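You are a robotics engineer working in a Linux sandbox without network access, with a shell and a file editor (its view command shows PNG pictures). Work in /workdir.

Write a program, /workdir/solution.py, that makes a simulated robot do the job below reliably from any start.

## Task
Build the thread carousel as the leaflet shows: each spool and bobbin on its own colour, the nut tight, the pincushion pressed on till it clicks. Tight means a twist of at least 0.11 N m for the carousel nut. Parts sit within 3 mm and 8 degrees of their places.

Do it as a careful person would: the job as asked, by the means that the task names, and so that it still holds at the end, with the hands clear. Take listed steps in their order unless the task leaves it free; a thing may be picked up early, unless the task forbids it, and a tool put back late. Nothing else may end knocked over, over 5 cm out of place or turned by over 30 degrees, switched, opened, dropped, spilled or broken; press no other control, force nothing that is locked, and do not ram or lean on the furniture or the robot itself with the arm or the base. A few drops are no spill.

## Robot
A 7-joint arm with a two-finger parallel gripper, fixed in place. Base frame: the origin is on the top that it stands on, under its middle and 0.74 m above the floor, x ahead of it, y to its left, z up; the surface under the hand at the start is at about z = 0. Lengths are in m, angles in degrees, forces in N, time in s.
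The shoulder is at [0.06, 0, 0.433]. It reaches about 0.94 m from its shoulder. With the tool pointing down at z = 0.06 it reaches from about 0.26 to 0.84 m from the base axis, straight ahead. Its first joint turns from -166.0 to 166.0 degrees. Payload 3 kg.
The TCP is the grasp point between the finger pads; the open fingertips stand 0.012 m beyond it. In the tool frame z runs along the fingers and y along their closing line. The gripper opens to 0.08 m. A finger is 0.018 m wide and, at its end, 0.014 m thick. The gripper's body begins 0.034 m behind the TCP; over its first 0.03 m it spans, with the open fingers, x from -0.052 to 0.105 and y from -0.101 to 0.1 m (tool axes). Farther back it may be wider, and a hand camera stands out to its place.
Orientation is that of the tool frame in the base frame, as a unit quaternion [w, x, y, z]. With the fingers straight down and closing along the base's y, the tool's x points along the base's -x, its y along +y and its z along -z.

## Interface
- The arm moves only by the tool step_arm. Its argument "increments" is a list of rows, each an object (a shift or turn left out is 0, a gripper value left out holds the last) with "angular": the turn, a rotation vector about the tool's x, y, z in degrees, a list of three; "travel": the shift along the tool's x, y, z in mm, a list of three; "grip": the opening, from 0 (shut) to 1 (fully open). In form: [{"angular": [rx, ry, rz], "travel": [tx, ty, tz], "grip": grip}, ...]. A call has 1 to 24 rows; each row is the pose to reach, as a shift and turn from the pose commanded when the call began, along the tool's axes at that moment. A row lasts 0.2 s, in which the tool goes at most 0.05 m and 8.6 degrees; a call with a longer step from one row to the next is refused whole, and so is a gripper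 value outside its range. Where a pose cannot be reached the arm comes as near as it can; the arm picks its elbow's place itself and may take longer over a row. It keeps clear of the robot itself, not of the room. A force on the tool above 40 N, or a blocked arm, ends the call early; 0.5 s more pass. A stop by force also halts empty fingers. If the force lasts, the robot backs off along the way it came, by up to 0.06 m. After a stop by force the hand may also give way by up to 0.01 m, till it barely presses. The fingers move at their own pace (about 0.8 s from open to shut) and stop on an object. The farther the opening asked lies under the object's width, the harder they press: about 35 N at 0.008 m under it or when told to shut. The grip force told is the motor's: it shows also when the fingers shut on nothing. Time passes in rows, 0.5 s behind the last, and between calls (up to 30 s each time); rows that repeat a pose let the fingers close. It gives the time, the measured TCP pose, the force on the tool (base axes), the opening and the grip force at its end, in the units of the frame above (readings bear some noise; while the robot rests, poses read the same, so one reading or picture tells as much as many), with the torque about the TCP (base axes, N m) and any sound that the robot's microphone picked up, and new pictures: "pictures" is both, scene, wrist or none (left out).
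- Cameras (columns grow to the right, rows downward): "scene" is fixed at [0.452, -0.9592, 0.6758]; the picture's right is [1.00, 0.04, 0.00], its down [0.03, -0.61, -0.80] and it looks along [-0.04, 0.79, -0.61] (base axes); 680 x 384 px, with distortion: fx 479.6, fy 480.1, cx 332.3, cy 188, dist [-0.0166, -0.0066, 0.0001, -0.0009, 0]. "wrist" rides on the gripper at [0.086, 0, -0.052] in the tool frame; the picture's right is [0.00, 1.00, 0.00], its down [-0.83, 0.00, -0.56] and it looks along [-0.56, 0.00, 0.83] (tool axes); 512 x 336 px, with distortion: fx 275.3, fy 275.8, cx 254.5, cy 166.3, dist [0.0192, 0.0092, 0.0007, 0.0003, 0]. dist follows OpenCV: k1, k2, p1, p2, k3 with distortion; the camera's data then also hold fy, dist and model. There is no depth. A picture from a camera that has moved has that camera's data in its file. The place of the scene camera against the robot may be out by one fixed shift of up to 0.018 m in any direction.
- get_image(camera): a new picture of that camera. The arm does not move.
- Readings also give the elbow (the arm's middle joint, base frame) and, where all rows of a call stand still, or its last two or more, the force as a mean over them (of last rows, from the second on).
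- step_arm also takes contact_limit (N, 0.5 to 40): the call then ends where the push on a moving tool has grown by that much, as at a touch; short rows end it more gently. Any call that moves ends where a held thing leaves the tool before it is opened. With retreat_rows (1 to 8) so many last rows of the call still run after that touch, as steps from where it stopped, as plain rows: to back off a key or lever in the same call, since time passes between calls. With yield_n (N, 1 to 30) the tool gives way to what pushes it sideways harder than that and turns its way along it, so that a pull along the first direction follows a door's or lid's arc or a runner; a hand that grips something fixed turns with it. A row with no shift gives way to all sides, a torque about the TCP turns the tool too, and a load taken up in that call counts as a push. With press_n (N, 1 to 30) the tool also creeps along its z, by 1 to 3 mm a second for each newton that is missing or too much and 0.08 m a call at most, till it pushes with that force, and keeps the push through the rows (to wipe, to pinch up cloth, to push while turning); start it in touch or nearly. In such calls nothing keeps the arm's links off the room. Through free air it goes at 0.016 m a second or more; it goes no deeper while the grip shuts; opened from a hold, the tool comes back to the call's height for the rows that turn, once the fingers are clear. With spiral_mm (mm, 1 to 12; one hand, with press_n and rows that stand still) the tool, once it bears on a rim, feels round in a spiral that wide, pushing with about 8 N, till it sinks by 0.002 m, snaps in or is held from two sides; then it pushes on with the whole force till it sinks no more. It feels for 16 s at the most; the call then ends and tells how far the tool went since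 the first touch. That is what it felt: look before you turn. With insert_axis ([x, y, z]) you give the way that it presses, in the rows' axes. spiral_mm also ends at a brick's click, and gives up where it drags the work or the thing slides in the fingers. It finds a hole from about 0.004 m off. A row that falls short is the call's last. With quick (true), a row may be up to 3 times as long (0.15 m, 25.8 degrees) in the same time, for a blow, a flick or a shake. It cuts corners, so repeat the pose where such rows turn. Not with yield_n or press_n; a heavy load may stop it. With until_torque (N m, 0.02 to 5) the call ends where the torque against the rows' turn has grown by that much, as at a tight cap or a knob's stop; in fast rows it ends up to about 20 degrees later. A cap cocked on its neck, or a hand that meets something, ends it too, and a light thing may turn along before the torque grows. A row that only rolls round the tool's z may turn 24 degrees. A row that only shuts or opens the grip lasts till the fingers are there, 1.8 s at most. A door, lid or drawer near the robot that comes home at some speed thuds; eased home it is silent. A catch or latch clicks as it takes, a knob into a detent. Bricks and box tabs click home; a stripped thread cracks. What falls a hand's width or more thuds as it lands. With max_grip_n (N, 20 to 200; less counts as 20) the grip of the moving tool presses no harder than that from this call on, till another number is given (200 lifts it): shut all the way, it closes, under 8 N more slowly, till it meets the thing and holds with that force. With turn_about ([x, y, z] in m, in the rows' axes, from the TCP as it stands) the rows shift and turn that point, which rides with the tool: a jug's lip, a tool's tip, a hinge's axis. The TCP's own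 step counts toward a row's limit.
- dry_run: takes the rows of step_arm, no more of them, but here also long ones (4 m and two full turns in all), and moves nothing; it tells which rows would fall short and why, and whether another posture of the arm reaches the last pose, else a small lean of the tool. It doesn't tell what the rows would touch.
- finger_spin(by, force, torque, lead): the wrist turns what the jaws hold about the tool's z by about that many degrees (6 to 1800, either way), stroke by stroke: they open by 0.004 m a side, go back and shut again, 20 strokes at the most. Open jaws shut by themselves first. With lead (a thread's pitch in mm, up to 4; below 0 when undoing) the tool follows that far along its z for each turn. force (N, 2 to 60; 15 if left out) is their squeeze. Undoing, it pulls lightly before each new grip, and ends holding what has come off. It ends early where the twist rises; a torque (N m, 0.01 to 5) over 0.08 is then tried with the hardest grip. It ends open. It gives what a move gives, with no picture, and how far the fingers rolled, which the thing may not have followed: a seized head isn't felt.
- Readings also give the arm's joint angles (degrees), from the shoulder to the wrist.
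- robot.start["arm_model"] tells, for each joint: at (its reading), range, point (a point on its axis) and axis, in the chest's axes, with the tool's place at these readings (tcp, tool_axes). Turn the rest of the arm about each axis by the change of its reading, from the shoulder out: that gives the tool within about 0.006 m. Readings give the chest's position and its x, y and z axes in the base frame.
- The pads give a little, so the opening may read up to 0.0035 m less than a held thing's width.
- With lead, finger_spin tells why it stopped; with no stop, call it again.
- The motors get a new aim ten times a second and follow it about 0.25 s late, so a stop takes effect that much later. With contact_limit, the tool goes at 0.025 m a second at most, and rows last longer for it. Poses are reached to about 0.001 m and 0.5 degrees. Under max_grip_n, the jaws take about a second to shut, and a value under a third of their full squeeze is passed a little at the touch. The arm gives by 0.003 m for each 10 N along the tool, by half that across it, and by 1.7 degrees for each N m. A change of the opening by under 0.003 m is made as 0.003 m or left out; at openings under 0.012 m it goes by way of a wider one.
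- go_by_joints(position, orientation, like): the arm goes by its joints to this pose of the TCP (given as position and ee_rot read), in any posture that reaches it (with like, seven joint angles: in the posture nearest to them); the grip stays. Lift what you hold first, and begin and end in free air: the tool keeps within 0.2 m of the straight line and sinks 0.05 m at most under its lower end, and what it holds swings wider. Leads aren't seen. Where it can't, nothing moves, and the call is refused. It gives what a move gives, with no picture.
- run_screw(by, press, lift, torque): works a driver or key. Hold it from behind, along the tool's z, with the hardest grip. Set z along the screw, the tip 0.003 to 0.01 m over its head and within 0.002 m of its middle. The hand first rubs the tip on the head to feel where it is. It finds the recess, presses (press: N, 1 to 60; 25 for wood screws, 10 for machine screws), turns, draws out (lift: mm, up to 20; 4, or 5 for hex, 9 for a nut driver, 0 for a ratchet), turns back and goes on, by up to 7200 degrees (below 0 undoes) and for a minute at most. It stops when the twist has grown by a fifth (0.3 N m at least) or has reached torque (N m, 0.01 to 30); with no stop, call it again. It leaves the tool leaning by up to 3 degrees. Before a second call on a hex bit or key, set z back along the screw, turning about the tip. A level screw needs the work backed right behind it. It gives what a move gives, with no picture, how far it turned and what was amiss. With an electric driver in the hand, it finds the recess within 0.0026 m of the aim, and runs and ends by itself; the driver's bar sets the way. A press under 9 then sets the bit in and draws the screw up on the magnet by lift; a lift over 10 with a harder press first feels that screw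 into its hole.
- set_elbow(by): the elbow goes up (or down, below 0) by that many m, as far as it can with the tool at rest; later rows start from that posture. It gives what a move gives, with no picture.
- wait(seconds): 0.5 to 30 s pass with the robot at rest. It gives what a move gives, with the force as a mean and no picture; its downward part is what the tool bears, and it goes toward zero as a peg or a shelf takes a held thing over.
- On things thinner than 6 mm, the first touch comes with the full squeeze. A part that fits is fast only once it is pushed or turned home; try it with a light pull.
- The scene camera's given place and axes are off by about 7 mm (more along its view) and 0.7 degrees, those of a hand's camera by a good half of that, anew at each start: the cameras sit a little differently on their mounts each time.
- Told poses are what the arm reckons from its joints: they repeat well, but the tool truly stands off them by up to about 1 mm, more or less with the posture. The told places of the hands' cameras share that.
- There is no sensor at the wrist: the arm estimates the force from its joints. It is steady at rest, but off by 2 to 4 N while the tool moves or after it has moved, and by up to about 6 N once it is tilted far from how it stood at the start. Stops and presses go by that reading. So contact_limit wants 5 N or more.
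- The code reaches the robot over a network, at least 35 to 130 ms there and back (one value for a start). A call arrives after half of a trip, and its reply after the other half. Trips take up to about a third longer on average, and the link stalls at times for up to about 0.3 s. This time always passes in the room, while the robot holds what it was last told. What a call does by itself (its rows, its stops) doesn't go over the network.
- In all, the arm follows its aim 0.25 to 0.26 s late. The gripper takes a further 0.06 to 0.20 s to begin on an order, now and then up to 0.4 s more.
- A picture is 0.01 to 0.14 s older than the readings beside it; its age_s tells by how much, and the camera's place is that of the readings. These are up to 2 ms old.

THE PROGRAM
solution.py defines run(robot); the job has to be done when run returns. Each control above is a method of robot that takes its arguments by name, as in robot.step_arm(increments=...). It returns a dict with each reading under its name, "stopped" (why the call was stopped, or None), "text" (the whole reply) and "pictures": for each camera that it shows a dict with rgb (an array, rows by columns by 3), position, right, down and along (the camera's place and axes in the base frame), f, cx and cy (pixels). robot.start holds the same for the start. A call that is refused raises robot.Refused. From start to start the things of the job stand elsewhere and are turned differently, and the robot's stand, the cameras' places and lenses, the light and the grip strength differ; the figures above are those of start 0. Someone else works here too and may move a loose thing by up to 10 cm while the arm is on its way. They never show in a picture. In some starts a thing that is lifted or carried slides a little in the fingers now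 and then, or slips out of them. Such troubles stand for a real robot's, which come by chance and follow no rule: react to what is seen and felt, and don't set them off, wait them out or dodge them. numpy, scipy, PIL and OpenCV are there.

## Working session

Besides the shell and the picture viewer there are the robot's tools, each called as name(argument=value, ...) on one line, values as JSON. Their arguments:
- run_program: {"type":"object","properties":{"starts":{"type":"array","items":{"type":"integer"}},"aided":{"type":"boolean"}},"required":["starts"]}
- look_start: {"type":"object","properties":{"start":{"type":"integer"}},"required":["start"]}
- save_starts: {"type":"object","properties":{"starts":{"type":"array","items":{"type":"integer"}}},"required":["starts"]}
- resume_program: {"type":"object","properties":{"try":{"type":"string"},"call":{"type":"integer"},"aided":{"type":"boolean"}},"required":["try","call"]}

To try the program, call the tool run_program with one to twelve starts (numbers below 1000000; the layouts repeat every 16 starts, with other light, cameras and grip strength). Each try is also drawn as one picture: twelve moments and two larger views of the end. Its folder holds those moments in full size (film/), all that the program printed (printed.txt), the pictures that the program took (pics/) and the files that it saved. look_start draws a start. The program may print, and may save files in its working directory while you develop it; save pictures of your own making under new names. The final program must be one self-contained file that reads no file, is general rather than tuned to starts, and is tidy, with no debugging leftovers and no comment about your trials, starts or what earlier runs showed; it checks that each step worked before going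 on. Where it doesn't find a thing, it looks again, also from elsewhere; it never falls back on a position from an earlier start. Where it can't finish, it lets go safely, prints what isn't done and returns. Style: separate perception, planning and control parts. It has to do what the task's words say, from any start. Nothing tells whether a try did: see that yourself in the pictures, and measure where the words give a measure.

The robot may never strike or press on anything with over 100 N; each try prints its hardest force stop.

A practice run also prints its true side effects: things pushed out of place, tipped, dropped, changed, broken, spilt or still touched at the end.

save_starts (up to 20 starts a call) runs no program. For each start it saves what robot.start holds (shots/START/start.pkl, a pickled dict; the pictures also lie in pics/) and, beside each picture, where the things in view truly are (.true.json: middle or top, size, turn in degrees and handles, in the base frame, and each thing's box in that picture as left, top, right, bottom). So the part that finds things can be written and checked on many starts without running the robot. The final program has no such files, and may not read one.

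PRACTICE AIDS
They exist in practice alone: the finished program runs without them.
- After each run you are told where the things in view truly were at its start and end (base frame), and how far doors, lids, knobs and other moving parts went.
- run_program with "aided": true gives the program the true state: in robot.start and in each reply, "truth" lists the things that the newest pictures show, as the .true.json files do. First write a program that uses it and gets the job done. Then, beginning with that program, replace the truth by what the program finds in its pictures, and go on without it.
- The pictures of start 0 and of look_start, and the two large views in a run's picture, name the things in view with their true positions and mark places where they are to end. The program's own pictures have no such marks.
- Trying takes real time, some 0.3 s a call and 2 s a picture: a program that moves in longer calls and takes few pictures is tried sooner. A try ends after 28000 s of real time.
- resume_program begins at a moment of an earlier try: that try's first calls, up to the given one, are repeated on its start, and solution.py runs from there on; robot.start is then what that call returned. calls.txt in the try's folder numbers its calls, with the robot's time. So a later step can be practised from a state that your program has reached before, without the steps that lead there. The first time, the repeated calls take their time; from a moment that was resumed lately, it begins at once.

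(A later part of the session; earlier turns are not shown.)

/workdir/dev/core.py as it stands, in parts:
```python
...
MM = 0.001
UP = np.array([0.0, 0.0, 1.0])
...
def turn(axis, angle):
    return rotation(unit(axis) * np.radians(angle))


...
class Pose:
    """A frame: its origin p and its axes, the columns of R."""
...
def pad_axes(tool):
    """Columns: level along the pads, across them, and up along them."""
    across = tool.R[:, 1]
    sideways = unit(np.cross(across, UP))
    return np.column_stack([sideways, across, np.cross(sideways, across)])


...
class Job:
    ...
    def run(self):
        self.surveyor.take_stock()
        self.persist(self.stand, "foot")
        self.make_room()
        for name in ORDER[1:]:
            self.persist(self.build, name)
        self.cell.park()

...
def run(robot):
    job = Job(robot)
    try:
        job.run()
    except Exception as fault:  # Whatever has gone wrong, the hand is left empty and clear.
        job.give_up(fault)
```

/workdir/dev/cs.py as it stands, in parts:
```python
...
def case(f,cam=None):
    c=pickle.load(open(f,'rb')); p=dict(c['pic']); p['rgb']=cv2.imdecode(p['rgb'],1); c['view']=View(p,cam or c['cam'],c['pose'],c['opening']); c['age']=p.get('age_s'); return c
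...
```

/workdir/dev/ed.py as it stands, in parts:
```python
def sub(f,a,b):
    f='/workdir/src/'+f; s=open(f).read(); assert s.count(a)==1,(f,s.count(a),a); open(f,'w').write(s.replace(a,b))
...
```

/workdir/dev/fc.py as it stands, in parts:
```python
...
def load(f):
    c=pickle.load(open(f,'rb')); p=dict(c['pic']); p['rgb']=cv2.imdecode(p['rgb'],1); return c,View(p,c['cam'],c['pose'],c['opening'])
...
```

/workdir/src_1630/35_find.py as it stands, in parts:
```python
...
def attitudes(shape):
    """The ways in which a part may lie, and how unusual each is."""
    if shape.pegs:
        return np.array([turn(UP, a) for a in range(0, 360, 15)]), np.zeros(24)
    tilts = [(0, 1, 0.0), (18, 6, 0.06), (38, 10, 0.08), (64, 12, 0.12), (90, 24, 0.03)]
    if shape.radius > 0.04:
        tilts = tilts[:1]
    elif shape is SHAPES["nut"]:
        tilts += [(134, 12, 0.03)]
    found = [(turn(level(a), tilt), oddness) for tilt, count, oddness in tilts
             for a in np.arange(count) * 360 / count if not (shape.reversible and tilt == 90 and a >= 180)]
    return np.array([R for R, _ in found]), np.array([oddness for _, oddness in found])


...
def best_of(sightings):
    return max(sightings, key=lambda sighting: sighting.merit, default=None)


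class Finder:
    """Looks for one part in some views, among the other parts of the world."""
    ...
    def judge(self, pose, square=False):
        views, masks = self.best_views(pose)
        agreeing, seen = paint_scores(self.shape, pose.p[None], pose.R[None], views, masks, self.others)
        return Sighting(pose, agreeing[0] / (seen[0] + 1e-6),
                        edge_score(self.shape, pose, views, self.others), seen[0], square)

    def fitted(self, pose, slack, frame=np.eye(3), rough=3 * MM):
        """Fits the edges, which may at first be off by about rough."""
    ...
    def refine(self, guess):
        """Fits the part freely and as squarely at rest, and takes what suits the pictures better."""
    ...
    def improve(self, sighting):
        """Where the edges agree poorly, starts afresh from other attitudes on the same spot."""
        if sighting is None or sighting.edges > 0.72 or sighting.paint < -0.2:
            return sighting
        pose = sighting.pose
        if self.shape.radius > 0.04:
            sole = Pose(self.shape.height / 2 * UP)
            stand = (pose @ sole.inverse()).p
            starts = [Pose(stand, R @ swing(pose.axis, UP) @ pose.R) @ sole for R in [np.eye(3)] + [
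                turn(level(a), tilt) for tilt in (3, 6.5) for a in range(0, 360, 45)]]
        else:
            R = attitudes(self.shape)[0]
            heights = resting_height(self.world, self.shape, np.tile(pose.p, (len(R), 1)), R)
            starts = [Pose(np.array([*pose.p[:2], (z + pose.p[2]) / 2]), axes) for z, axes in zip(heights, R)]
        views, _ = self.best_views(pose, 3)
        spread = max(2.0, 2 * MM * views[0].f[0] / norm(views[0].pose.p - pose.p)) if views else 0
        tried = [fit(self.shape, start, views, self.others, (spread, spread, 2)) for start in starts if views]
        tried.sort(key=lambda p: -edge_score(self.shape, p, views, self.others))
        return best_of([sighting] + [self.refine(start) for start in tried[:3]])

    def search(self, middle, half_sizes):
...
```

```bash
cd /workdir; cat src/00_head.py src/10_shapes.py
```

```text
"""Builds the thread carousel shown on the leaflet.

Perception fits solid models of the parts to the wrist camera's pictures.
Planning chooses grasps and hand poses that the arm reaches and that keep
clear of everything seen. Control moves the arm and feels for contact. The
job at the end of the file takes the leaflet's steps in order and checks each.

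Lengths are in metres and angles in degrees unless a name says otherwise.
"""
from contextlib import suppress
from copy import copy
from dataclasses import dataclass, field, replace
from functools import lru_cache
from itertools import product

import cv2
import numpy as np
from scipy.linalg import block_diag
from scipy.sparse.csgraph import dijkstra
from scipy.spatial.transform import Rotation

MM = 0.001
UP = np.array([0.0, 0.0, 1.0])


# =============================================================================
# Geometry
# =============================================================================

def unit(v):
    v = np.asarray(v, float)
    return v / (np.linalg.norm(v, axis=-1, keepdims=True) + 1e-12)


def norm(v):
    return float(np.linalg.norm(v))


def cross(a, b):
    return a[..., [1, 2, 0]] * b[..., [2, 0, 1]] - a[..., [2, 0, 1]] * b[..., [1, 2, 0]]


def wrap(angle):
    return (angle + 180.0) % 360.0 - 180.0


def heading(v):
    return float(np.degrees(np.arctan2(v[1], v[0])))


def level(angle):
    """The horizontal unit vector with this heading."""
    return np.array([np.cos(np.radians(angle)), np.sin(np.radians(angle)), 0.0])


def angle_between(a, b):
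    return float(np.degrees(np.arccos(np.clip(unit(a) @ unit(b), -1.0, 1.0))))


def rotation(vector):
    """The matrix of a rotation vector in radians."""
    return cv2.Rodrigues(np.asarray(vector, float))[0]


def rotation_vector(matrix):
    return Rotation.from_matrix(matrix).as_rotvec()


def turn(axis, angle):
    return rotation(unit(axis) * np.radians(angle))


def swing(a, b):
    """The smallest rotation that takes direction a to direction b."""
    axis = np.cross(a, b)
    if norm(axis) < 1e-9:
        axis = np.cross(a, [0.6, 0.8, 0.0] if abs(a[2]) > 0.5 else UP)
    return turn(axis, angle_between(a, b))


@dataclass
class Pose:
    """A frame: its origin p and its axes, the columns of R."""
    p: np.ndarray
    R: np.ndarray = field(default_factory=lambda: np.eye(3))

    def __matmul__(self, other):
        return Pose(self.p + self.R @ other.p, self.R @ other.R)

    @property
    def axis(self):
        return self.R[:, 2]

    def inverse(self):
        return Pose(-self.R.T @ self.p, self.R.T)

    def world(self, points):
        """Takes points out of this frame; local takes them into it."""
        return np.asarray(points) @ self.R.T + self.p

    def local(self, points):
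        return (np.asarray(points) - self.p) @ self.R

    def moved(self, shift):
        return Pose(self.p + shift, self.R)

    def toward(self, other, share):
        """The pose that lies this share of the way to the other."""
        way = rotation_vector(self.R.T @ other.R)
        return Pose(self.p + share * (other.p - self.p), self.R @ rotation(share * way))


def as_arrays(poses):
    return np.array([pose.p for pose in poses]), np.array([pose.R for pose in poses])


def tool_axes(yaw, pitch=0.0, roll=0.0):
    """Fingers down, the camera looking along yaw; a positive pitch lifts the camera's side."""
    return (turn(UP, yaw) @ np.diag([-1.0, 1.0, -1.0])
            @ turn([0, 1, 0], pitch) @ turn([1, 0, 0], roll))


# =============================================================================
# The parts
# =============================================================================

class Body:
    """A convex solid of revolution: circles (radius, height) in mm about a vertical axis."""

    def __init__(self, material, circles, at=(0.0, 0.0), weight=1.0):
        self.material, self.weight = material, weight
        self.circles = np.array(circles, float) * MM
        self.at = np.array(at, float) * MM


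class Spot:
    """A flat circle in mm on a face that looks up (1) or down (-1): a hole, a rim, a colour dot."""

    def __init__(self, material, radius, height, facing=1, at=(0.0, 0.0), weight=1.0):
        self.material, self.facing, self.weight = material, facing, weight
        self.radius, self.height = radius * MM, height * MM
        self.at = np.array(at, float) * MM


class Shape:
    """A part's model. Heights are given from its underside; its frame sits at half height."""

    def __init__(self, bodies, spots=(), reversible=False):
        self.bodies, self.spots, self.reversible = bodies, list(spots), reversible
        self.height = max(b.circles[:, 1].max() for b in bodies)
        self.radius = max(b.circles[:, 0].max() for b in bodies)
        self.reach = np.hypot(self.radius, self.height / 2)
        self.pegs = {}
        inner, outer = [], []
        for body in bodies:
            body.circles[:, 1] -= self.height / 2
            body.points = np.vstack([circle(body.at, r, z) for r, z in body.circles])
            for (r0, z0), (r1, z1) in zip(body.circles[:-1], body.circles[1:]):
                inner.append([*body.at, min(r0, r1), z0, z1])
            outer.append([*body.at, body.circles[:, 0].max(), *body.circles[[0, -1], 1]])
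        for spot in self.spots:
            spot.height -= self.height / 2
            spot.points = circle(spot.at, spot.radius, spot.height)
        # Rows of (x, y, radius, bottom, top): drums that lie inside the part, and that enclose it.
        self.inner, self.outer = np.array(inner), np.array(outer)
        self.points = np.vstack([b.points for b in bodies])
        self.skin = Skin(self)

    def extent(self, cosine):
        """How far the part reaches from its middle in a direction with this cosine to its axis."""
        return abs(cosine) * self.height / 2 + max(1 - cosine ** 2, 0) ** 0.5 * self.radius


class Skin:
    """Points spread over a shape's surface, each with its material and its area along its normal."""

    def __init__(self, shape):
        spacing = np.sqrt(shape.radius * (shape.radius + shape.height) / 40)
        points, areas, materials = [], [], []
        for body in shape.bodies:
            profile = np.vstack([[0, body.circles[0, 1]], body.circles, [0, body.circles[-1, 1]]])
            for start, end in zip(profile[:-1], profile[1:]):
                count = int(np.ceil(norm(end - start) / spacing))
                wide, rise = (end - start) / count
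                for r, z in start + np.outer(np.arange(count) + 0.5, [wide, rise]):
                    n = int(2 * np.pi * r / spacing) + 3
                    ring = circle((0, 0), 1.0, 0.0, n) @ turn(UP, 137.0 * len(points))
                    points.append(r * ring + [*body.at, z])
                    areas.append((rise * ring - wide * UP) * 2 * np.pi * r / n)
                    materials += [body.material] * n
        points, areas, materials = np.vstack(points), np.vstack(areas), np.array(materials, object)
        for spot in shape.spots:
            if spot.material != "rim":
                materials[(np.linalg.norm(points[:, :2] - spot.at, axis=1) < spot.radius)
                          & (np.abs(points[:, 2] - spot.height) < 1.5 * MM)] = spot.material
        probes = points + 0.3 * MM * unit(areas)
        buried = ((np.linalg.norm(probes[:, None, :2] - shape.inner[:, :2], axis=2) < shape.inner[:, 2])
                  & (probes[:, 2:] > shape.inner[:, 3]) & (probes[:, 2:] < shape.inner[:, 4])).any(1)
        keep = ~buried & (materials != "hole")
        self.points, self.areas, self.materials = points[keep], areas[keep], materials[keep]


def circle(at, radius, height, count=48):
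    a = np.linspace(0, 2 * np.pi, count, endpoint=False)
    radius = radius * (1 + (np.pi / count) ** 2 / 3)
    return np.column_stack([at[0] + radius * np.cos(a), at[1] + radius * np.sin(a),
                            np.full(count, height)])


def drum(material, radius, low, high, bevels=(0, 0), **options):
    """A cylinder whose lower and upper edges may be broken."""
    below, above = bevels
    circles = [(radius - below, low), (radius, low + below), (radius, high - above), (radius - above, high)]
    return Body(material, list(dict.fromkeys(circles)), **options)


def spool_shape(colour):
    return Shape([drum("wood", 14.5, 0, 3.7, (0.9, 0)), drum(colour, 13.4, 3.7, 38.3),
                  drum("wood", 14.5, 38.3, 42, (0, 0.9))],
                 [Spot("hole", 3.3, 41.6), Spot("hole", 3.3, 0.4, -1)], reversible=True)


def bobbin_shape(colour):
    return Shape([drum(colour, 10.25, 0, 1, (0.3, 0)), drum(colour, 9.4, 1, 10.7, weight=0.3),
                  drum(colour, 10.25, 10.7, 11.7, (0, 0.3))],
                 [Spot("hole", 2.8, 11.5), Spot("hole", 2.8, 0.2, -1)], reversible=True)


def tier_shape(radius, height, colours, peg_circle, dot, peg, peg_top):
    """A plate with a hub, and a peg on a colour dot for each of the colours."""
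    plate = 8
    bodies = [drum("wood", radius, 0, plate, (0.5, 0.7)),
              drum("wood", 12.85, plate, height, (0, 0.5), weight=0.5)]
    spots = [Spot("hole", 5.3, height - 0.5, weight=0.5)]
    places = [peg_circle * level(360.0 * k / len(colours))[:2] for k in range(len(colours))]
    for colour, at in zip(colours, places):
        bodies.append(Body("wood", [(peg, plate), (peg, peg_top - 2), (peg - 1, peg_top)], at, 0.5))
        spots.append(Spot(colour, dot, plate, at=at))
    shape = Shape(bodies, spots)
    shape.pegs = {c: np.array([*at, plate - height / 2]) * MM for c, at in zip(colours, places)}
    shape.peg_length = (peg_top - plate) * MM
    return shape


SPOOL_COLOURS = ("red", "orange", "yellow", "green", "blue", "purple")
BOBBIN_COLOURS = ("red", "yellow", "green", "blue")
RING = Shape([drum("brass", 14.9, 0, 8, (0.5, 0.5))],
             [Spot("hole", 5.4, 7.8), Spot("hole", 5.4, 0.2, -1),
              Spot("rim", 14.5, 8), Spot("rim", 14.5, 0, -1)], reversible=True)
SHAPES = {
    "foot": Shape([Body("teal", [(61.5, 0), (62, 0.5), (62, 7), (60, 9.5), (12, 16)]),
                   drum("steel", 4.9, 16, 138), Body("steel", [(3.95, 138), (3.95, 152), (3, 154)])]),
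    "first ring": RING,
    "second ring": RING,
    "large tier": tier_shape(76, 62, SPOOL_COLOURS, 55, 17.75, 3.0, 34),
    "small tier": tier_shape(52, 36, BOBBIN_COLOURS, 36, 13.25, 2.55, 18),
    "dish": Shape([drum("white", 28, 0, 12, (0.6, 0.6))],
                  [Spot("rim", 24.8, 11.6), Spot("rim", 8.85, 11.5), Spot("hole", 5.0, 11.5)]),
    "nut": Shape([drum("brown", 8, 0, 5.5), drum("brown", 15.05, 5.5, 19.5, (0, 0.5)),
                  Body("brown", [(5.85, 19.5), (5.85, 29), (4.8, 30)])], [Spot("hole", 4.3, 0.1, -1)]),
    "pincushion": Shape([drum("brown", 17.8, 0, 11),
                         Body("red", [(16, 11), (21.5, 15), (24.2, 19.5), (25, 24.5), (24, 29.5),
                                      (21, 34.5), (15.5, 38.3), (8, 40), (3, 40.3)])],
                        [Spot("green", 4.8, 40.3)]),
    **{f"{colour} spool": spool_shape(colour) for colour in SPOOL_COLOURS},
    **{f"{colour} bobbin": bobbin_shape(colour) for colour in BOBBIN_COLOURS},
}

# The leaflet's steps, what each part goes onto, and the heights on the post above the foot's sole.
SPOOLS = [f"{colour} spool" for colour in SPOOL_COLOURS]
BOBBINS = [f"{colour} bobbin" for colour in BOBBIN_COLOURS]
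ORDER = ["foot", "first ring", "large tier", *SPOOLS, "second ring", "small tier", *BOBBINS,
         "dish", "nut", "pincushion"]
CARRIERS = {name: "large tier" if name in SPOOLS else "small tier" if name in BOBBINS else "foot"
            for name in ORDER}
FASTENED = ("nut", "pincushion")
KNOB_TOP = 19.5 * MM
STACK = {"first ring": 16 * MM, "large tier": 24 * MM, "second ring": 86 * MM, "small tier": 94 * MM,
         "dish": 130 * MM, "nut": 142.8 * MM, "pincushion": 143.2 * MM + KNOB_TOP}
# The faces of the carousel that a fallen part may lie on, above each one's own underside.
DECKS = {"foot": 12 * MM, "large tier": 8 * MM, "small tier": 8 * MM, "dish": 6 * MM}

# The work board and what stands round it, as boxes (x0, x1, y0, y1, z0, z1) in mm.
# The mat's frame lies on the table under its middle, with y toward the leaflet.
MAT = np.array([-350, 350, -150, 150, 0, 8]) * MM
RACK = np.array([104, 321, -121, -89, 8, 18]) * MM
RACK_PINS = [np.array([x - 3, x + 3, -107, -102, 18, 27]) * MM for x in (131, 186, 241, 296)]
WALL = np.array([-1500, 1500, 420, 900, 0, 2000]) * MM
# The leaflet's frame: x along its lower edge, y up the sheet, z out of its face.
LEAFLET = np.array([-210, 210, 0, 303, -6, 0]) * MM
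# Its darkest drawings, as discs (x, y, radius) in mm.
DRAWINGS = [(-151, 52, 8), (-51, 50, 12), (50, 79, 8), (50, 35, 23), (150, 47, 35), (-110, 88, 6),
            (-13, 88, 6), (-171, 112, 10), (-133, 112, 10), (-51, 132, 21), (50, 123, 18),
            (-151, 207, 15), (-51, 205, 20), (50, 220, 22), (150, 220, 24)]
LEAFLET_LEAN = 61.5
LEAFLET_PLACE = np.array([-15, 203, 2]) * MM

# The robot: its plate and trunk in the base frame, the hand in the tool frame.
ROBOT_BODY = np.array([[-200, 146, -132, 216, 67, 101], [-110, 145, -95, 95, 100, 520],
                       [-115, 115, -115, 115, 0, 67]]) * MM
HAND = np.array([[-25, 25, -101, 101, -50, -34], [-32, 32, -104, 104, -105, -50],
                 [-52, -32, -20, 20, -88, -46], [32, 85, -7, 7, -102, -64],
                 [-36, 36, -104, -40, -150, -105], [-15, 15, 40, 104, -125, -105]]) * MM
FINGER = np.array([[-9, 9, 0, 14, -9, 12], [-10.5, 10.5, 3, 22, -22, -9],
                   [-10.5, 10.5, 0, 28, -34, -22]]) * MM
CAMERA = Pose(np.array([86.3, 0, -52]) * MM,
              np.array([[0, -0.8264, -0.5631], [1, 0, 0], [0, -0.5631, 0.8264]]))
CAMERA_CASE = np.array([-16, 16, -14, 14, -27, 0]) * MM
FULL_OPENING = 0.08
HAND_BERTH = 3 * MM


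def finger_boxes(opening):
    """Both fingers in the tool frame."""
    right = FINGER + np.array([0, 0, 1, 1, 0, 0]) * opening / 2
    return np.vstack([right, right[:, [0, 1, 3, 2, 4, 5]] * [1, 1, -1, -1, 1, 1]])


def corners(box):
    return np.array([[x, y, z] for x in box[:2] for y in box[2:4] for z in box[4:]])
```

```bash
cd /workdir; cat src/50_grasp.py; grep -n "nut" -n src/45_world.py; grep -A75 "== nut" runs/050_start6013/log.txt | cut -c1-190 | head -90
```

```text
# =============================================================================
# Planning: grasps, seats and places to set things down
# =============================================================================

YAWS = np.array([turn(UP, angle) for angle in range(0, 360, 10)])


@dataclass
class Grip:
    """How a kind of part is held, in mm and degrees."""
    width: float          # between the pads
    inset: float          # from the pads' edges to the point of the axis that they pinch
    heights: tuple        # of that point above the underside, the best first
    pitches: tuple        # the range of the hand's pitch in which the part can be put on
    rights_itself: float  # the tilt from which it falls back onto its underside


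GRIPS = {
    "foot": Grip(9.8, 9, (127,), (-30, 45), 3),
    "ring": Grip(29.8, 3, (5, 6.2), (-55, 90), 45),
    "large tier": Grip(25, 7, (51, 55), (-30, 45), 6),
    "small tier": Grip(25, 7, (28, 31), (-30, 45), 10),
    "spool": Grip(28, 7, (22, 30, 36), (-55, 90), 12),
    "bobbin": Grip(20.6, 4, (7, 9, 5), (-55, 90), 38),
    "dish": Grip(56, 4, (7, 9), (-55, 70), 40),
    "nut": Grip(30, 6, (13, 16, 10), (-2, 2), 20),
    "pincushion": Grip(50, 9, (24.5,), (-12, 12), 15),
}


def grip_of(name):
    return GRIPS.get(name) or GRIPS[name.split()[-1]]


@dataclass
class Manner:
    """The grasps that a search takes in, in degrees."""
    pitches: tuple = (0, -10, 10, -20, 20, -28, 28, -36, 36, 45, 55, 65)
    rolls: tuple = (0,)
    yaw_step: int = 10
    skews: tuple = (0, 6)                        # the range by which the pads may meet the part askew
    plays: tuple = ((0.013, 0), (0.007, 0.6))    # between the open fingers and the part, with their costs
    berth: float = HAND_BERTH


NEAT = Manner()
ROUGH = Manner(rolls=(0, -9, 9, -18, 18), skews=(6, 32), plays=NEAT.plays + ((0.021, 0.9),))
FINE = Manner(pitches=tuple(range(-40, 66, 4)), rolls=(0, -5, 5), yaw_step=5, skews=(0, 8), berth=1 * MM)


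@dataclass
class Hold:
    """A part between the fingers: its pose, and the way up when it was taken, in the tool frame."""
    name: str
    pose: Pose
    up: np.ndarray = None

    @classmethod
    def squared(cls, name, pose):
        """Closing fingers centre the part and turn its axis along their closing line or across it."""
        axis = pose.axis * ([0, 1, 0] if abs(pose.axis[1]) > 0.7 else [1, 0, 1])
        R = swing(pose.axis, axis) @ pose.R
        if SHAPES[name].reversible and axis @ [0.25, 0, -1] < 0:
            R = R * [1, -1, -1]
        return cls(name, Pose(pose.p * [1, 0, 1], R))

    @property
    def shape(self):
        return SHAPES[self.name]

    @property
    def by_ends(self):
        return bool(abs(self.pose.axis[1]) > 0.7)

    @property
    def width(self):
        return self.shape.height if self.by_ends else grip_of(self.name).width * MM

    @property
    def girth(self):
        """What the open fingers have to pass."""
        return self.width if self.by_ends or self.shape.radius > 0.03 else 2 * self.shape.radius

    @property
    def pitch(self):
        """The hand's pitch when it holds the part upright."""
        return float(np.degrees(np.arctan2(self.pose.axis[0], -self.pose.axis[2])))

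    @property
    def kind(self):
        """Equal for holds that differ too little to matter."""
        twist = round(heading(self.pose.R[1]) / 3) if self.shape.pegs else 0
        return self.by_ends, round(self.pitch / 3), twist, *np.rint(self.pose.p / (0.7 * MM))


@dataclass
class Station:
    """A short straight errand: the tool goes from entry to pose, opens or shuts, and comes back."""
    pose: Pose
    back: np.ndarray
    hold: Hold
    opening: float
    cost: float
    posture: np.ndarray = None

    @property
    def entry(self):
        return self.pose.moved(self.back)


def pad_spots(grip, pitches, tilted):
    """Yields the points of the pads that may pinch a part, in the tool frame, with their costs.

    A pinch lies toward the corner that is lowest at one of the hand's pitches. A flat part may also be
    taken near the pads' sides, and a tilted one by their very ends.
    """
    sides = {-1: 0.8, 1: 0.8} if grip.inset < 5 else {}
    sides.update({round(np.clip(pitch / 25, -1, 1), 1): 0.0 for pitch in pitches})
    insets = {2.8: 1.2, grip.inset: 0.0} if tilted and grip.inset > 3 else {grip.inset: 0.0}
    for side, inset in product(sides, insets):
        yield np.array([(inset - 9) * side, 0, 12 - inset]) * MM, sides[side] + insets[inset]


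def pinches(name, part, manner):
    """Yields (tool pose, hold, cost) for pinching the part as it lies."""
    shape, grip = SHAPES[name], grip_of(name)
    yaws = np.array([turn(UP, heading(part.axis) + angle) for angle in range(0, 360, manner.yaw_step)])
    for pitch, roll in product(manner.pitches, manner.rolls):
        for R in yaws @ tool_axes(0, pitch, roll):
            lean = np.degrees(np.arcsin(min(abs(part.axis @ R[:, 1]), 1)))
            skew = min(lean, 90 - lean) if shape.radius < 0.02 else lean
            if not manner.skews[0] <= skew + abs(roll) / 2 < manner.skews[1]:
                continue
            held = Hold.squared(name, Pose(np.zeros(3), R.T @ part.R))
            heights = [shape.height / 2 / MM] if held.by_ends else grip.heights
            for pinch, cost in pad_spots(grip, (pitch, held.pitch), abs(part.axis[2]) < 0.95):
                cost += (skew / 12) ** 2 + (roll / 15) ** 2
                for rank, height in enumerate(heights):
                    at = pinch + (shape.height / 2 - height * MM) * held.pose.axis
                    yield Pose(part.p - R @ at, R), Hold(name, Pose(at, held.pose.R)), cost + 0.3 * rank


class Planner:
    """Chooses how to take a part and how to put it on its seat or on a free spot."""

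    ROOMY = 0.008
    HOVER = 0.025
    BATCH = 150
    BLOCKS = np.vstack([corners(box) for box in HAND] + [CAMERA.world(corners(CAMERA_CASE))])
    SIGHT = np.outer(np.linspace(0.4, 1, 7), CAMERA.p)

    def __init__(self, kinematics):
        self.kinematics = kinematics
        self.refused = []
        self.site = None

    def rated(self, errands, touchable, things, berth):
        """The errands within reach and clear, their costs grown by the arm's strain and by tight places."""
        postures, strains = self.kinematics.solve([e.entry for e in errands] + [e.pose for e in errands])
        costs = strains.reshape(2, -1).max(0) + [e.cost for e in errands]
        sights = np.vstack([e.pose.world(self.SIGHT) for e in errands])
        costs += 1.5 * (things.point_gaps(sights).reshape(len(errands), -1).min(1) < 0.006)
        room, found = np.full(len(errands), self.ROOMY), []
        for opening in {e.opening for e in errands}:
            cells = hand_cells(opening, berth=berth)
            live = np.nonzero((costs < 30) & [e.opening == opening for e in errands])[0]
            for solids, share in ((touchable, 0), (things, 0), (things, 1), (things, 0.35), (things, 0.7)):
                if len(live):
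                    poses = [errands[k].pose.moved(share * errands[k].back) for k in live]
                    gaps = solids.gap(cells, poses, self.ROOMY if solids is things else 0.001)
                    if solids is things:
                        room[live] = np.minimum(room[live], gaps)
                    live = live[gaps > 0]
            costs[live] += 2 * (1 - room[live] / self.ROOMY) ** 2
            found += [replace(errands[k], posture=postures[k], cost=costs[k]) for k in live]
        return found

    def feasible(self, world, name, errands, berth=HAND_BERTH):
        """Yields the errands that can be done, the cheapest about first."""
        errands = [e for e in errands if e.pose.world(self.BLOCKS)[:, 2].min() > 0.002 and not any(
            norm(e.pose.p - t.p) < 0.01 and norm(e.pose.R - t.R) < 0.35 for t in self.refused)]
        errands.sort(key=lambda errand: errand.cost)
        touchable, things, solids = world.floor(), world.things(name), world.obstacles(name)
        if name in world.parts:
            touchable.add_part(SHAPES[name], world.parts[name], 0.0)
        ready = []
        while errands:
            ready += self.rated(errands[:self.BATCH], touchable, things, berth)
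            ready.sort(key=lambda station: station.cost)
            errands = errands[self.BATCH:]
            while ready and (not errands or ready[0].cost < errands[0].cost + 0.3):
                station = ready.pop(0)
                path = self.kinematics.follow(station.posture, line(station.entry, station.pose, 0.03))
                if path is not None and solids.link_gap(self.kinematics.links(path)).min() > 0:
                    yield station

    def picks(self, world, name, price, manner=NEAT):
        """Yields ways of taking the part. price gives the cost of a hold, or None if it is of no use."""
        part, threaded, prices, errands = world.parts[name], world.lift_off(name), {}, []
        for tool, hold, cost in pinches(name, part, manner):
            if hold.kind not in prices:
                prices[hold.kind] = price(hold)
            if prices[hold.kind] is None:
                continue
            cost += prices[hold.kind]
            rise = unit(UP - tool.R[2, 1] * tool.R[:, 1])
            top = (part.p - tool.p) @ rise + hold.shape.extent(rise @ part.axis)
            backs = [((0.025 + max(0.012, top + 0.006, threaded - 0.01)) * rise, 0)]
            if 0.5 < -rise @ tool.axis < 0.9 and not threaded:
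                backs.append((-0.06 * tool.axis, 1))
            for (back, slanted), (play, tight) in product(backs, manner.plays):
                opening = min(hold.girth + play, FULL_OPENING)
                errands.append(Station(tool, back, hold, opening, cost + slanted + tight))
        return self.feasible(world, name, errands, manner.berth)

    def seating(self, world, hold):
        """The best way of bringing the held part down its post or peg as far as the hand can go, or None."""
        seat, rise = world.seat(hold.name)
        opening = max(hold.width, min(hold.girth, hold.width + 0.002)) + 0.007
        turns = YAWS[:1] if hold.shape.pegs else YAWS
        tools = [seat @ Pose(np.zeros(3), R) @ hold.pose.inverse() for R in turns]
        drops = np.arange(0, max(rise - 0.005, 0.001), 0.002)
        least = 0.0
        if CARRIERS[hold.name] == "foot":
            post = Solids()
            post.add_part(SHAPES["foot"], world.parts["foot"], 0.5 * MM)
            gaps = post.gap(hand_cells(opening), [tools[0].moved(d * seat.axis) for d in drops], 0.002)
            if gaps[-1] < 0.001:
                return None
            least = drops[np.nonzero(np.append(0, gaps) < 0.001)[0][-1]]
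        drops = [drop for drop in (least, least + 0.002, least + 0.005) if drop <= drops[-1] + 1e-6]
        errands = [Station(tool.moved(drop * seat.axis), (rise + self.HOVER - drop) * seat.axis,
                           hold, opening, 250 * (drop - least)) for drop, tool in product(drops, tools)]
        return next(self.feasible(world.without(hold.name), hold.name, errands), None)

    def transfer(self, world, name, limit=6.0):
        """The best way of taking the part so that it can go straight onto its seat, or None."""
        low, high = grip_of(name).pitches
        best, seatings = None, {}
        for pick in self.picks(world, name, lambda hold: abs(hold.pitch) / 45
                               if not hold.by_ends and low - 1 < hold.pitch < high + 1 else None):
            if pick.cost >= limit - 0.3:
                break
            if pick.hold.kind not in seatings:
                seatings[pick.hold.kind] = self.seating(world, pick.hold)
            seating = seatings[pick.hold.kind]
            if seating and pick.cost + seating.cost < limit:
                best, limit = pick, pick.cost + seating.cost
        return best

    def landings(self, hold):
        """Ways of leaning the hand to set the part down, as (cost, pitch, TCP height), the best first."""
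        rights_itself = grip_of(hold.name).rights_itself
        pitches = np.append(np.arange(-28, 76, 4), np.clip(hold.pitch, -28, 72))
        ups = np.column_stack([np.sin(np.radians(pitches)), 0 * pitches, -np.cos(np.radians(pitches))])
        fingers = np.vstack([corners(box) for box in finger_boxes(hold.width + 0.008)])
        touches, *hand = (berth - (points @ ups.T).min(0) for points, berth in (
            (hold.pose.world(hold.shape.points[::4]), 0), (fingers, 1.2 * MM), (self.BLOCKS, 3.5 * MM)))
        falls = np.maximum(np.max(hand, axis=0) - touches, 0)
        tilts = np.degrees(np.arccos(np.clip(ups @ hold.pose.axis, -1, 1)))
        if hold.shape.reversible:
            tilts = np.minimum(tilts, 180 - tilts)
        costs = np.where(tilts <= rights_itself, 1.5 * tilts / rights_itself, np.inf)
        if hold.shape.radius < 0.03:
            off_level = np.abs(tilts - 90) / 14
            costs = np.where(off_level < 1, 6 + off_level + np.abs(pitches) / 30, costs)
        if hold.name in FASTENED:
            costs = np.where(np.isinf(costs), 2 + tilts / 16 + np.abs(pitches) / 90, costs)
        costs = costs + 300 * falls + np.maximum(pitches - 45, 0) / 60
        return [(costs[k], pitches[k], touches[k] + falls[k]) for k in np.argsort(costs)
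                if costs[k] < np.inf and falls[k] < 0.006]

    def removal(self, world, name, manners=(NEAT, ROUGH)):
        """The best way of taking the part so that it can be set down elsewhere, or None."""
        def price(hold):
            return min((cost + abs(hold.pitch) / 90 for cost, _, _ in self.landings(hold)[:1]), default=None)

        best = None
        for manner in manners:
            pick = next(self.picks(world, name, price, manner), None)
            if pick and (best is None or pick.cost < best.cost):
                best = pick
            if best and best.cost < 5:
                break
        return best

    def can_take(self, world, name, limit=3.5):
        pick = next(self.picks(world, name, lambda hold: 0.0), None)
        return pick is not None and pick.cost < limit

    def blocker(self, world, name):
        """A loose neighbour that has to make way before the part can be taken, or None."""
        near = sorted((norm(world.parts[n].p - world.parts[name].p) - SHAPES[n].radius, n)
                      for n in world.loose() if n != name)
        names = [n for distance, n in near if distance < 0.13][:4]
        for count in range(1, len(names) + 1):
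            if self.removal(world.without(*names[:count]), name):
                return names[count - 1]
        return None

    def mat_points(self, world, edge):
        x, y = np.meshgrid(*(np.arange(MAT[k] + edge, MAT[k + 1] - edge, 0.01) for k in (0, 2)))
        return world.mat.world(np.column_stack([x.ravel(), y.ravel(), np.full(x.size, MAT[5])]))

    def choose_site(self, world):
        """Settles where on the mat the foot is to stand. Returns the parts that lie in the way there."""
        radius = SHAPES["foot"].radius
        points = self.mat_points(world, radius)
        names = [name for name in world.parts if name != "foot"]
        gaps = np.array([np.linalg.norm((points - world.parts[name].p)[:, :2], axis=1) - radius
                         - max(SHAPES[name].radius, SHAPES[name].height / 2) for name in names])
        efforts = np.array([10 if SHAPES[name].pegs else 1 for name in names])
        costs = (efforts @ (gaps < 0.012) + ((np.hypot(*points.T[:2]) - 0.5) / 0.12) ** 2
                 + (np.maximum(world.mat.local(points)[:, 1], 0) / 0.03) ** 2
                 + 100 * (world.things(*world.parts).point_gaps(points + 0.008 * UP) < radius + 0.008))
        self.site = points[costs.argmin()]
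        return [name for name, gap in zip(names, gaps[:, costs.argmin()]) if gap < 0.012]

    def spots(self, world, name):
        """Free level places on the mat, clear of the carousel to be, with their costs, the best first."""
        if name == "foot":
            return [(self.site, 0.0)]
        shape, things = SHAPES[name], world.things(name)
        points = self.mat_points(world, shape.radius + (0.004 if shape.radius > 0.03 else 0.015))
        room = np.min([things.point_gaps(points + z * UP) for z in (0.005, 0.03)], axis=0) - shape.radius
        site = world.parts["foot"].p if "foot" in world.built else self.site
        costs = ((np.maximum(0.05 - room, 0) / 0.025) ** 2 + ((np.hypot(*points.T[:2]) - 0.54) / 0.15) ** 2
                 + (np.maximum(0.19 - np.linalg.norm((points - site)[:, :2], axis=1), 0) / 0.03) ** 2
                 + (np.maximum(world.mat.local(points)[:, 1] - 0.05, 0) / 0.06) ** 2)
        chosen = []
        for k in np.argsort(costs):
            if len(chosen) < 10 and room[k] > 0.006 and all(norm(points[k] - p) > 0.035 for p, _ in chosen):
                chosen.append((points[k], costs[k]))
        return chosen

    def set_downs(self, world, hold):
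        """Ways of setting the held part down where it can be taken again, the best first."""
        world, found = world.without(hold.name), []
        back = (0.025 + min(hold.shape.height, 0.03)) * UP
        landings = self.landings(hold)
        for spot, spot_cost in self.spots(world, hold.name):
            if found and spot_cost + landings[0][0] > min(station.cost for station in found):
                break
            errands = [Station(Pose(spot + height * UP - R @ hold.pose.p * [1, 1, 0], R), back, hold,
                               hold.girth + 0.008, cost + spot_cost)
                       for cost, pitch, height in landings[:4] for R in YAWS @ tool_axes(0, pitch)]
            station = next(self.feasible(world, hold.name, errands), None)
            if station and "foot" in world.built:
                later = world.ahead(hold.name)
                later.parts[hold.name] = Pose(spot + hold.shape.height / 2 * UP)
                station.cost += 0 if self.can_take(later, hold.name) else 8
            found += filter(None, [station])
        return sorted(found, key=lambda station: station.cost)
32:        rise = SHAPES["nut"].height - KNOB_TOP if name == "pincushion" else shape.height - STACK[name]
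 663 == nut #494
 667  inspect nut [896.5 141.7  15.3] tilt 134 err -
 667 == aside nut #499
 675  pick psi 170  c13.0(y174 p36 r0 o43)
 679  confirm [-0.2  0.3  0. ] - #503
 693  in hand [-2.6 -0.2  8.2] told [-0.1 -0.3 -0.1] d [0. 0. 0.] psi 171.3 y 0.0 p0.67 e0.54 s1.8 o28.8 err - #513
 697  let go at [329.9 262.8  23.9] F [-0.4, 0.6, 4.2] #514
 701 == nut #516
 704  inspect nut [330.5 259.6  26.1] tilt 47 err -
 704  pick psi -2  c0.2(y116 p45 r0 o43)
 706  confirm [-0.2  0.5  0.8] - #524
 710  thread c0.1(y19 p1 r-0 o37) #528
 714  in hand [ 0.2 -0.3  4.3] told [ 0.4 -0.3  0.1] d [0. 0. 0.] psi 0.9 y 0.0 p0.79 e0.37 s1.8 o28.6 err - #533
 714  carrier True p0.93 e0.81 s1.1 yaw -87.4 err -
 721  in hand [ 0.2 -0.3  4.3] told [-0.7  0.3 -3.1] d [0. 0. 0.] psi 0.9 y 0.0 p0.77 e0.39 s1.8 o28.6 err - #535
 721  carrier True p0.92 e0.82 s1.1 yaw -87.3 err -
 728  in hand [ 0.2 -0.3  4.3] told [-2.1  0.4 -6.1] d [0. 0. 0.] psi 0.9 y 0.0 p0.77 e0.36 s1.8 o28.6 err - #537
 728  carrier True p0.93 e0.83 s1.1 yaw -87.4 err -
 735  in hand [ 0.2 -0.3  4.3] told [-3.2  0.1 -8.7] d [0. 0. 0.] psi 0.9 y 0.0 p0.77 e0.35 s1.8 o28.6 err - #539
 735  carrier True p0.93 e0.83 s1.1 yaw -87.3 err -
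 743  in hand [ 0.2 -0.4  3.8] told [ -3.9  -0.  -10.9] d [-0.  -0.1 -0.5] psi 0.9 y 0.0 p0.77 e0.39 s1.8 o28.6 err - #541
 743  carrier True p0.94 e0.83 s1.1 yaw -87.4 err -
 752  lower (0, 4) end 7.2 got 28.2 rise 11.2 STOP #543
 757  in hand [ 0.2 -0.4  3.8] told [ 0.2 -0.2  1.2] d [0. 0. 0.] psi 0.9 y 0.0 p0.77 e0.36 s1.8 o28.6 err - #545
 757  carrier True p0.94 e0.82 s1.1 yaw -87.4 err -
 764  in hand [ 0.2 -0.4  3.8] told [-0.6 -0.2 -1.9] d [0. 0. 0.] psi 0.9 y 0.0 p0.78 e0.39 s1.8 o28.6 err - #547
 764  carrier True p0.94 e0.84 s1.1 yaw -87.4 err -
 771  in hand [ 0.2 -0.4  3.8] told [-1.9 -0.2 -4.7] d [0. 0. 0.] psi 0.9 y 0.0 p0.78 e0.37 s1.8 o28.6 err - #549
 771  carrier True p0.93 e0.83 s1.1 yaw -87.4 err -
 778  in hand [ 0.2 -0.4  3.8] told [-3.1 -0.3 -7.4] d [0. 0. 0.] psi 0.9 y 0.0 p0.76 e0.36 s1.8 o28.6 err - #551
 778  carrier True p0.93 e0.82 s1.1 yaw -87.4 err -
 786  in hand [ 0.2 -0.4  3.8] told [ -3.9  -0.4 -10. ] d [0. 0. 0.] psi 0.9 y 0.0 p0.77 e0.37 s1.8 o28.6 err - #553
 786  carrier True p0.92 e0.81 s1.1 yaw -87.4 err -
 797  lower (0, 0) end 0.5 got 27.3 rise 11.2 STOP #555
 805  in hand [ 0.2 -0.4  3.8] told [-4.2  0.4 -9.4] d [0. 0. 0.] psi 0.9 y 0.0 p0.76 e0.36 s1.8 o28.6 err - #557
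 805  carrier True p0.95 e0.84 s1.1 yaw -87.4 err -
 813  in hand [ 0.2 -0.4  3.8] told [ -4.1   0.2 -11.8] d [0. 0. 0.] psi 0.9 y 0.0 p0.77 e0.36 s1.8 o28.6 err - #559
 813  carrier True p0.93 e0.82 s1.1 yaw -87.4 err -
 822  in hand [ 0.2 -0.4  3.8] told [ -4.6   0.3 -14.2] d [0. 0. 0.] psi 0.9 y 0.0 p0.78 e0.38 s1.8 o28.6 err - #561
 822  carrier True p0.96 e0.81 s1.1 yaw -87.4 err -
 828    #562 step_arm stopped: stopped in row 3: the force on the tool passed its limit at 40 N (the readings are from after the stop); the c heard: None F [-1.0, 0.8, 4.5] 
 835 !! nut: the nut met something over the foot
 850  in hand [ 0.3 -0.7 -3.5] told [-0.   0.6 -0.2] d [ 0.1 -0.3 -7.2] psi 1.0 y 0.0 p0.77 e0.31 s1.6 o29.4 err - #570
 852  let go at [349.3 293.   30.2] F [0.1, 0.0, -0.2] #571
 860 == nut #578
 864  inspect nut [351.  291.7  30.2] tilt 12 err -
 865  pick psi -2  c0.1(y-12 p10 r0 o43)
 867  confirm [ 0.1 -0.1 -0.4] - #586
 872  thread c0.1(y18 p0 r-0 o37) #590
 875  in hand [ 0.2 -0.   4.5] told [ 0.2  0.3 -0.5] d [0. 0. 0.] psi 0.1 y -0.0 p0.78 e0.33 s1.8 o29.2 err - #595
 875  carrier True p0.89 e0.81 s1.1 yaw -87.4 err -
 882  in hand [ 0.2 -0.   4.5] told [-1.1  0.2 -3.4] d [0. 0. 0.] psi 0.1 y -0.0 p0.76 e0.35 s1.8 o29.2 err - #597
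 882  carrier True p0.93 e0.84 s1.1 yaw -87.4 err -
 890  in hand [ 0.2 -0.   4.5] told [-2.2  0.4 -5.7] d [0. 0. 0.] psi 0.1 y -0.0 p0.75 e0.34 s1.8 o29.2 err - #599
 890  carrier True p0.94 e0.82 s1.1 yaw -87.4 err -
 898  in hand [ 0.2 -0.1  4. ] told [-2.7  0.3 -8.1] d [ 0.  -0.1 -0.5] psi 0.2 y -0.0 p0.76 e0.36 s1.8 o29.2 err - #601
 898  carrier True p0.99 e0.83 s1.1 yaw -87.3 err -
 906  in hand [ 0.2 -0.2 -2.2] told [-2.2 -0.4 -5.4] d [-0.  -0.1 -6.2] psi 0.3 y 0.0 p0.80 e0.31 s1.6 o29.2 err - #603
 906  carrier True p0.95 e0.82 s1.1 yaw -87.3 err -
 915  lower (0, 4) end 7.2 got 23.5 rise 11.2 STOP #605
 919  in hand [ 0.2 -0.2 -2.2] told [0.2 0.1 0.8] d [0. 0. 0.] psi 0.3 y 0.0 p0.82 e0.32 s1.6 o29.2 err - #607
 919  carrier True p0.95 e0.80 s1.1 yaw -87.5 err -
 926 !! nut: the nut met something over the foot
 931  in hand [ 0.2 -0.2 -2.2] told [-0.1 -0.   0.2] d [0. 0. 0.] psi 0.3 y 0.0 p0.76 e0.31 s1.6 o29.2 err - #616
 936  let go at [349.7 292.7  30.1] F [-1.7, -0.2, 1.6] #617
 944 == nut #623
 949  inspect nut [350.9 292.2  28.4] tilt 10 err -
 949  pick psi 1  c0.2(y-148 p10 r0 o43)
 953  confirm [-0.5  0.4  1.5] - #631
 958  thread c0.1(y22 p2 r-0 o37) #635
 963  in hand [-1.1 -0.   4.6] told [-0.1  0.3  0.2] d [0. 0. 0.] psi 2.0 y 0.0 p0.78 e0.33 s1.8 o28.8 err - #640
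 963  carrier True p0.82 e0.80 s1.1 yaw -87.5 err -
 969  in hand [-1.1 -0.   4.6] told [-0.7 -0.  -3.3] d [0. 0. 0.] psi 2.0 y 0.0 p0.82 e0.34 s1.8 o28.6 err - #642
 969  carrier True p0.97 e0.83 s1.1 yaw -87.4 err -
 975  in hand [-1.1 -0.   4.6] told [-2.2  0.1 -5.9] d [0. 0. 0.] psi 2.0 y 0.0 p0.81 e0.34 s1.8 o28.6 err - #644
 975  carrier True p0.96 e0.82 s1.1 yaw -87.4 err -
 984  in hand [-1.1 -0.   4.6] told [-2.4  0.1 -8.5] d [0. 0. 0.] psi 2.0 y 0.0 p0.83 e0.36 s1.8 o28.6 err - #646
 984  carrier True p0.99 e0.83 s1.1 yaw -87.4 err -
 992  in hand [-1.1 -0.2  4.2] told [ -2.7   0.1 -10.3] d [ 0.  -0.2 -0.4] psi 2.0 y 0.0 p0.83 e0.35 s1.8 o28.6 err - #648
 992  carrier True p0.97 e0.83 s1.1 yaw -87.4 err -
1000  lower (0, 4) end 7.2 got 27.0 rise 11.2 STOP #650
1004  in hand [-1.1 -0.5  3.8] told [0.1 0.2 0.5] d [ 0.  -0.2 -0.3] psi 2.0 y 0.0 p0.79 e0.41 s1.8 o28.8 err - #652
1005  carrier True p0.94 e0.83 s1.1 yaw -87.3 err -
1012  in hand [-1.1 -0.5  3.8] told [-0.1  0.  -2. ] d [0. 0. 0.] psi 2.0 y 0.0 p0.79 e0.40 s1.8 o28.8 err - #654
1012  carrier True p0.98 e0.84 s1.1 yaw -87.4 err -
1021  in hand [-1.1 -0.5  3.8] told [-1.1  0.1 -4.4] d [0. 0. 0.] psi 2.0 y 0.0 p0.76 e0.37 s1.8 o28.8 err - #656
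1021  carrier True p0.96 e0.83 s1.1 yaw -87.4 err -
1029  in hand [-1.1 -0.5  3.8] told [-2.   0.4 -6.6] d [0. 0. 0.] psi 2.0 y 0.0 p0.78 e0.38 s1.8 o28.8 err - #658
1029  carrier True p0.97 e0.83 s1.1 yaw -87.4 err -
1038  in hand [-1.1 -0.5  3.8] told [-2.8  0.5 -8.8] d [0. 0. 0.] psi 2.0 y 0.0 p0.76 e0.38 s1.8 o28.8 err - #660
```

```bash
cd /workdir/dev; cat > /tmp/e1.py <<'EOF'
from ed import *
sub('../src/10_shapes.py','''KNOB_TOP = 19.5 * MM
''','''KNOB_TOP = 19.5 * MM
# Turns the nut end for end about the middle of its knob, which leaves it looking much the same.
NUT_TURNED_OVER = Pose(-5 * MM * UP, turn([1, 0, 0], 180))
''')
sub('../src/35_find.py','''        tilts += [(134, 12, 0.03)]
''','''        tilts += [(134, 12, 0.03), (180, 1, 0.1)]
''')
sub('../src/35_find.py','''        """Where the edges agree poorly, starts afresh from other attitudes on the same spot."""
        if sighting is None or sighting.edges > 0.72 or sighting.paint < -0.2:
            return sighting
        pose = sighting.pose
''','''        """Tries the part in the other attitudes that this one could be mistaken for."""
        if sighting is None or sighting.paint < -0.2:
            return sighting
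        if sighting.edges <= 0.72:
            sighting = best_of([sighting] + self.afresh(sighting.pose))
        if self.name == "nut":
            sighting = best_of([sighting, self.refine(sighting.pose @ NUT_TURNED_OVER)])
        return sighting

    def afresh(self, pose):
        """The best few fits from all the part's attitudes on the spot of this pose."""
''')
sub('../src/35_find.py','''        return best_of([sighting] + [self.refine(start) for start in tried[:3]])
''','''        return [self.refine(start) for start in tried[:3]]
''')
EOF
python /tmp/e1.py; cd ..; ./build.sh; cd dev
cat > nut2.py <<'EOF'
from cs import *
import glob,os
from multiprocessing import Pool
def one(run):
    out=[]; fs=sorted(glob.glob(f'/workdir/runs/{run}/cases/*.pkl'))
    for f in fs[-75:]:
        c=pickle.load(open(f,'rb'))
        h=c['held']
        if h is not None and h.name=='nut' and 'feel_hold' in c['stack']:
            c=case(f); v=c['view']; F=Finder(c['world'],'nut',[v],aloft=True); axes=pad_axes(v.tool)
            def slid(start): return F.judge(F.fitted(start,(0.1,0.3,2,0.3,0.5,0.3),axes,1.5*MM))
            a=slid(v.tool@h.pose); b=slid(a.pose@NUT_TURNED_OVER)
            out.append('%s#%d psi %.0f p%.2f e%.2f m%.2f | flip p%.2f e%.2f m%.2f  d%.2f'%(run[-4:],c['n'],h.pitch,a.paint,a.edges,a.merit,b.paint,b.edges,b.merit,b.merit-a.merit))
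    return out[::3] if '6013' in run else out[:2]
for r in Pool(2).imap(one,sys.argv[1:]): print(*r,sep='\n')
EOF
export OMP_NUM_THREADS=1 OPENBLAS_NUM_THREADS=1; nproc; time python nut2.py $(ls ../runs | grep -E '^(046|047|050)_')
```

```text
1Traceback (most recent call last):
  File "/tmp/e1.py", line 1, in <module>
    from ed import *
ModuleNotFoundError: No module named 'ed'
multiprocessing.pool.RemoteTraceback: 
"""
Traceback (most recent call last):
  File "/workdir/dev/nut2.py", line 12, in one
    a=slid(v.tool@h.pose); b=slid(a.pose@NUT_TURNED_OVER)
                                         ^^^^^^^^^^^^^^^
NameError: name 'NUT_TURNED_OVER' is not defined
"""

The above exception was the direct cause of the following exception:

Traceback (most recent call last):
  File "/workdir/dev/nut2.py", line 15, in <module>
    for r in Pool(2).imap(one,sys.argv[1:]): print(*r,sep='\n')
             ~~~~~~~~~~~~^^^^^^^^^^^^^^^^^^
NameError: name 'NUT_TURNED_OVER' is not defined

real	0m0.443s
user	0m0.407s
sys	0m0.069s
```

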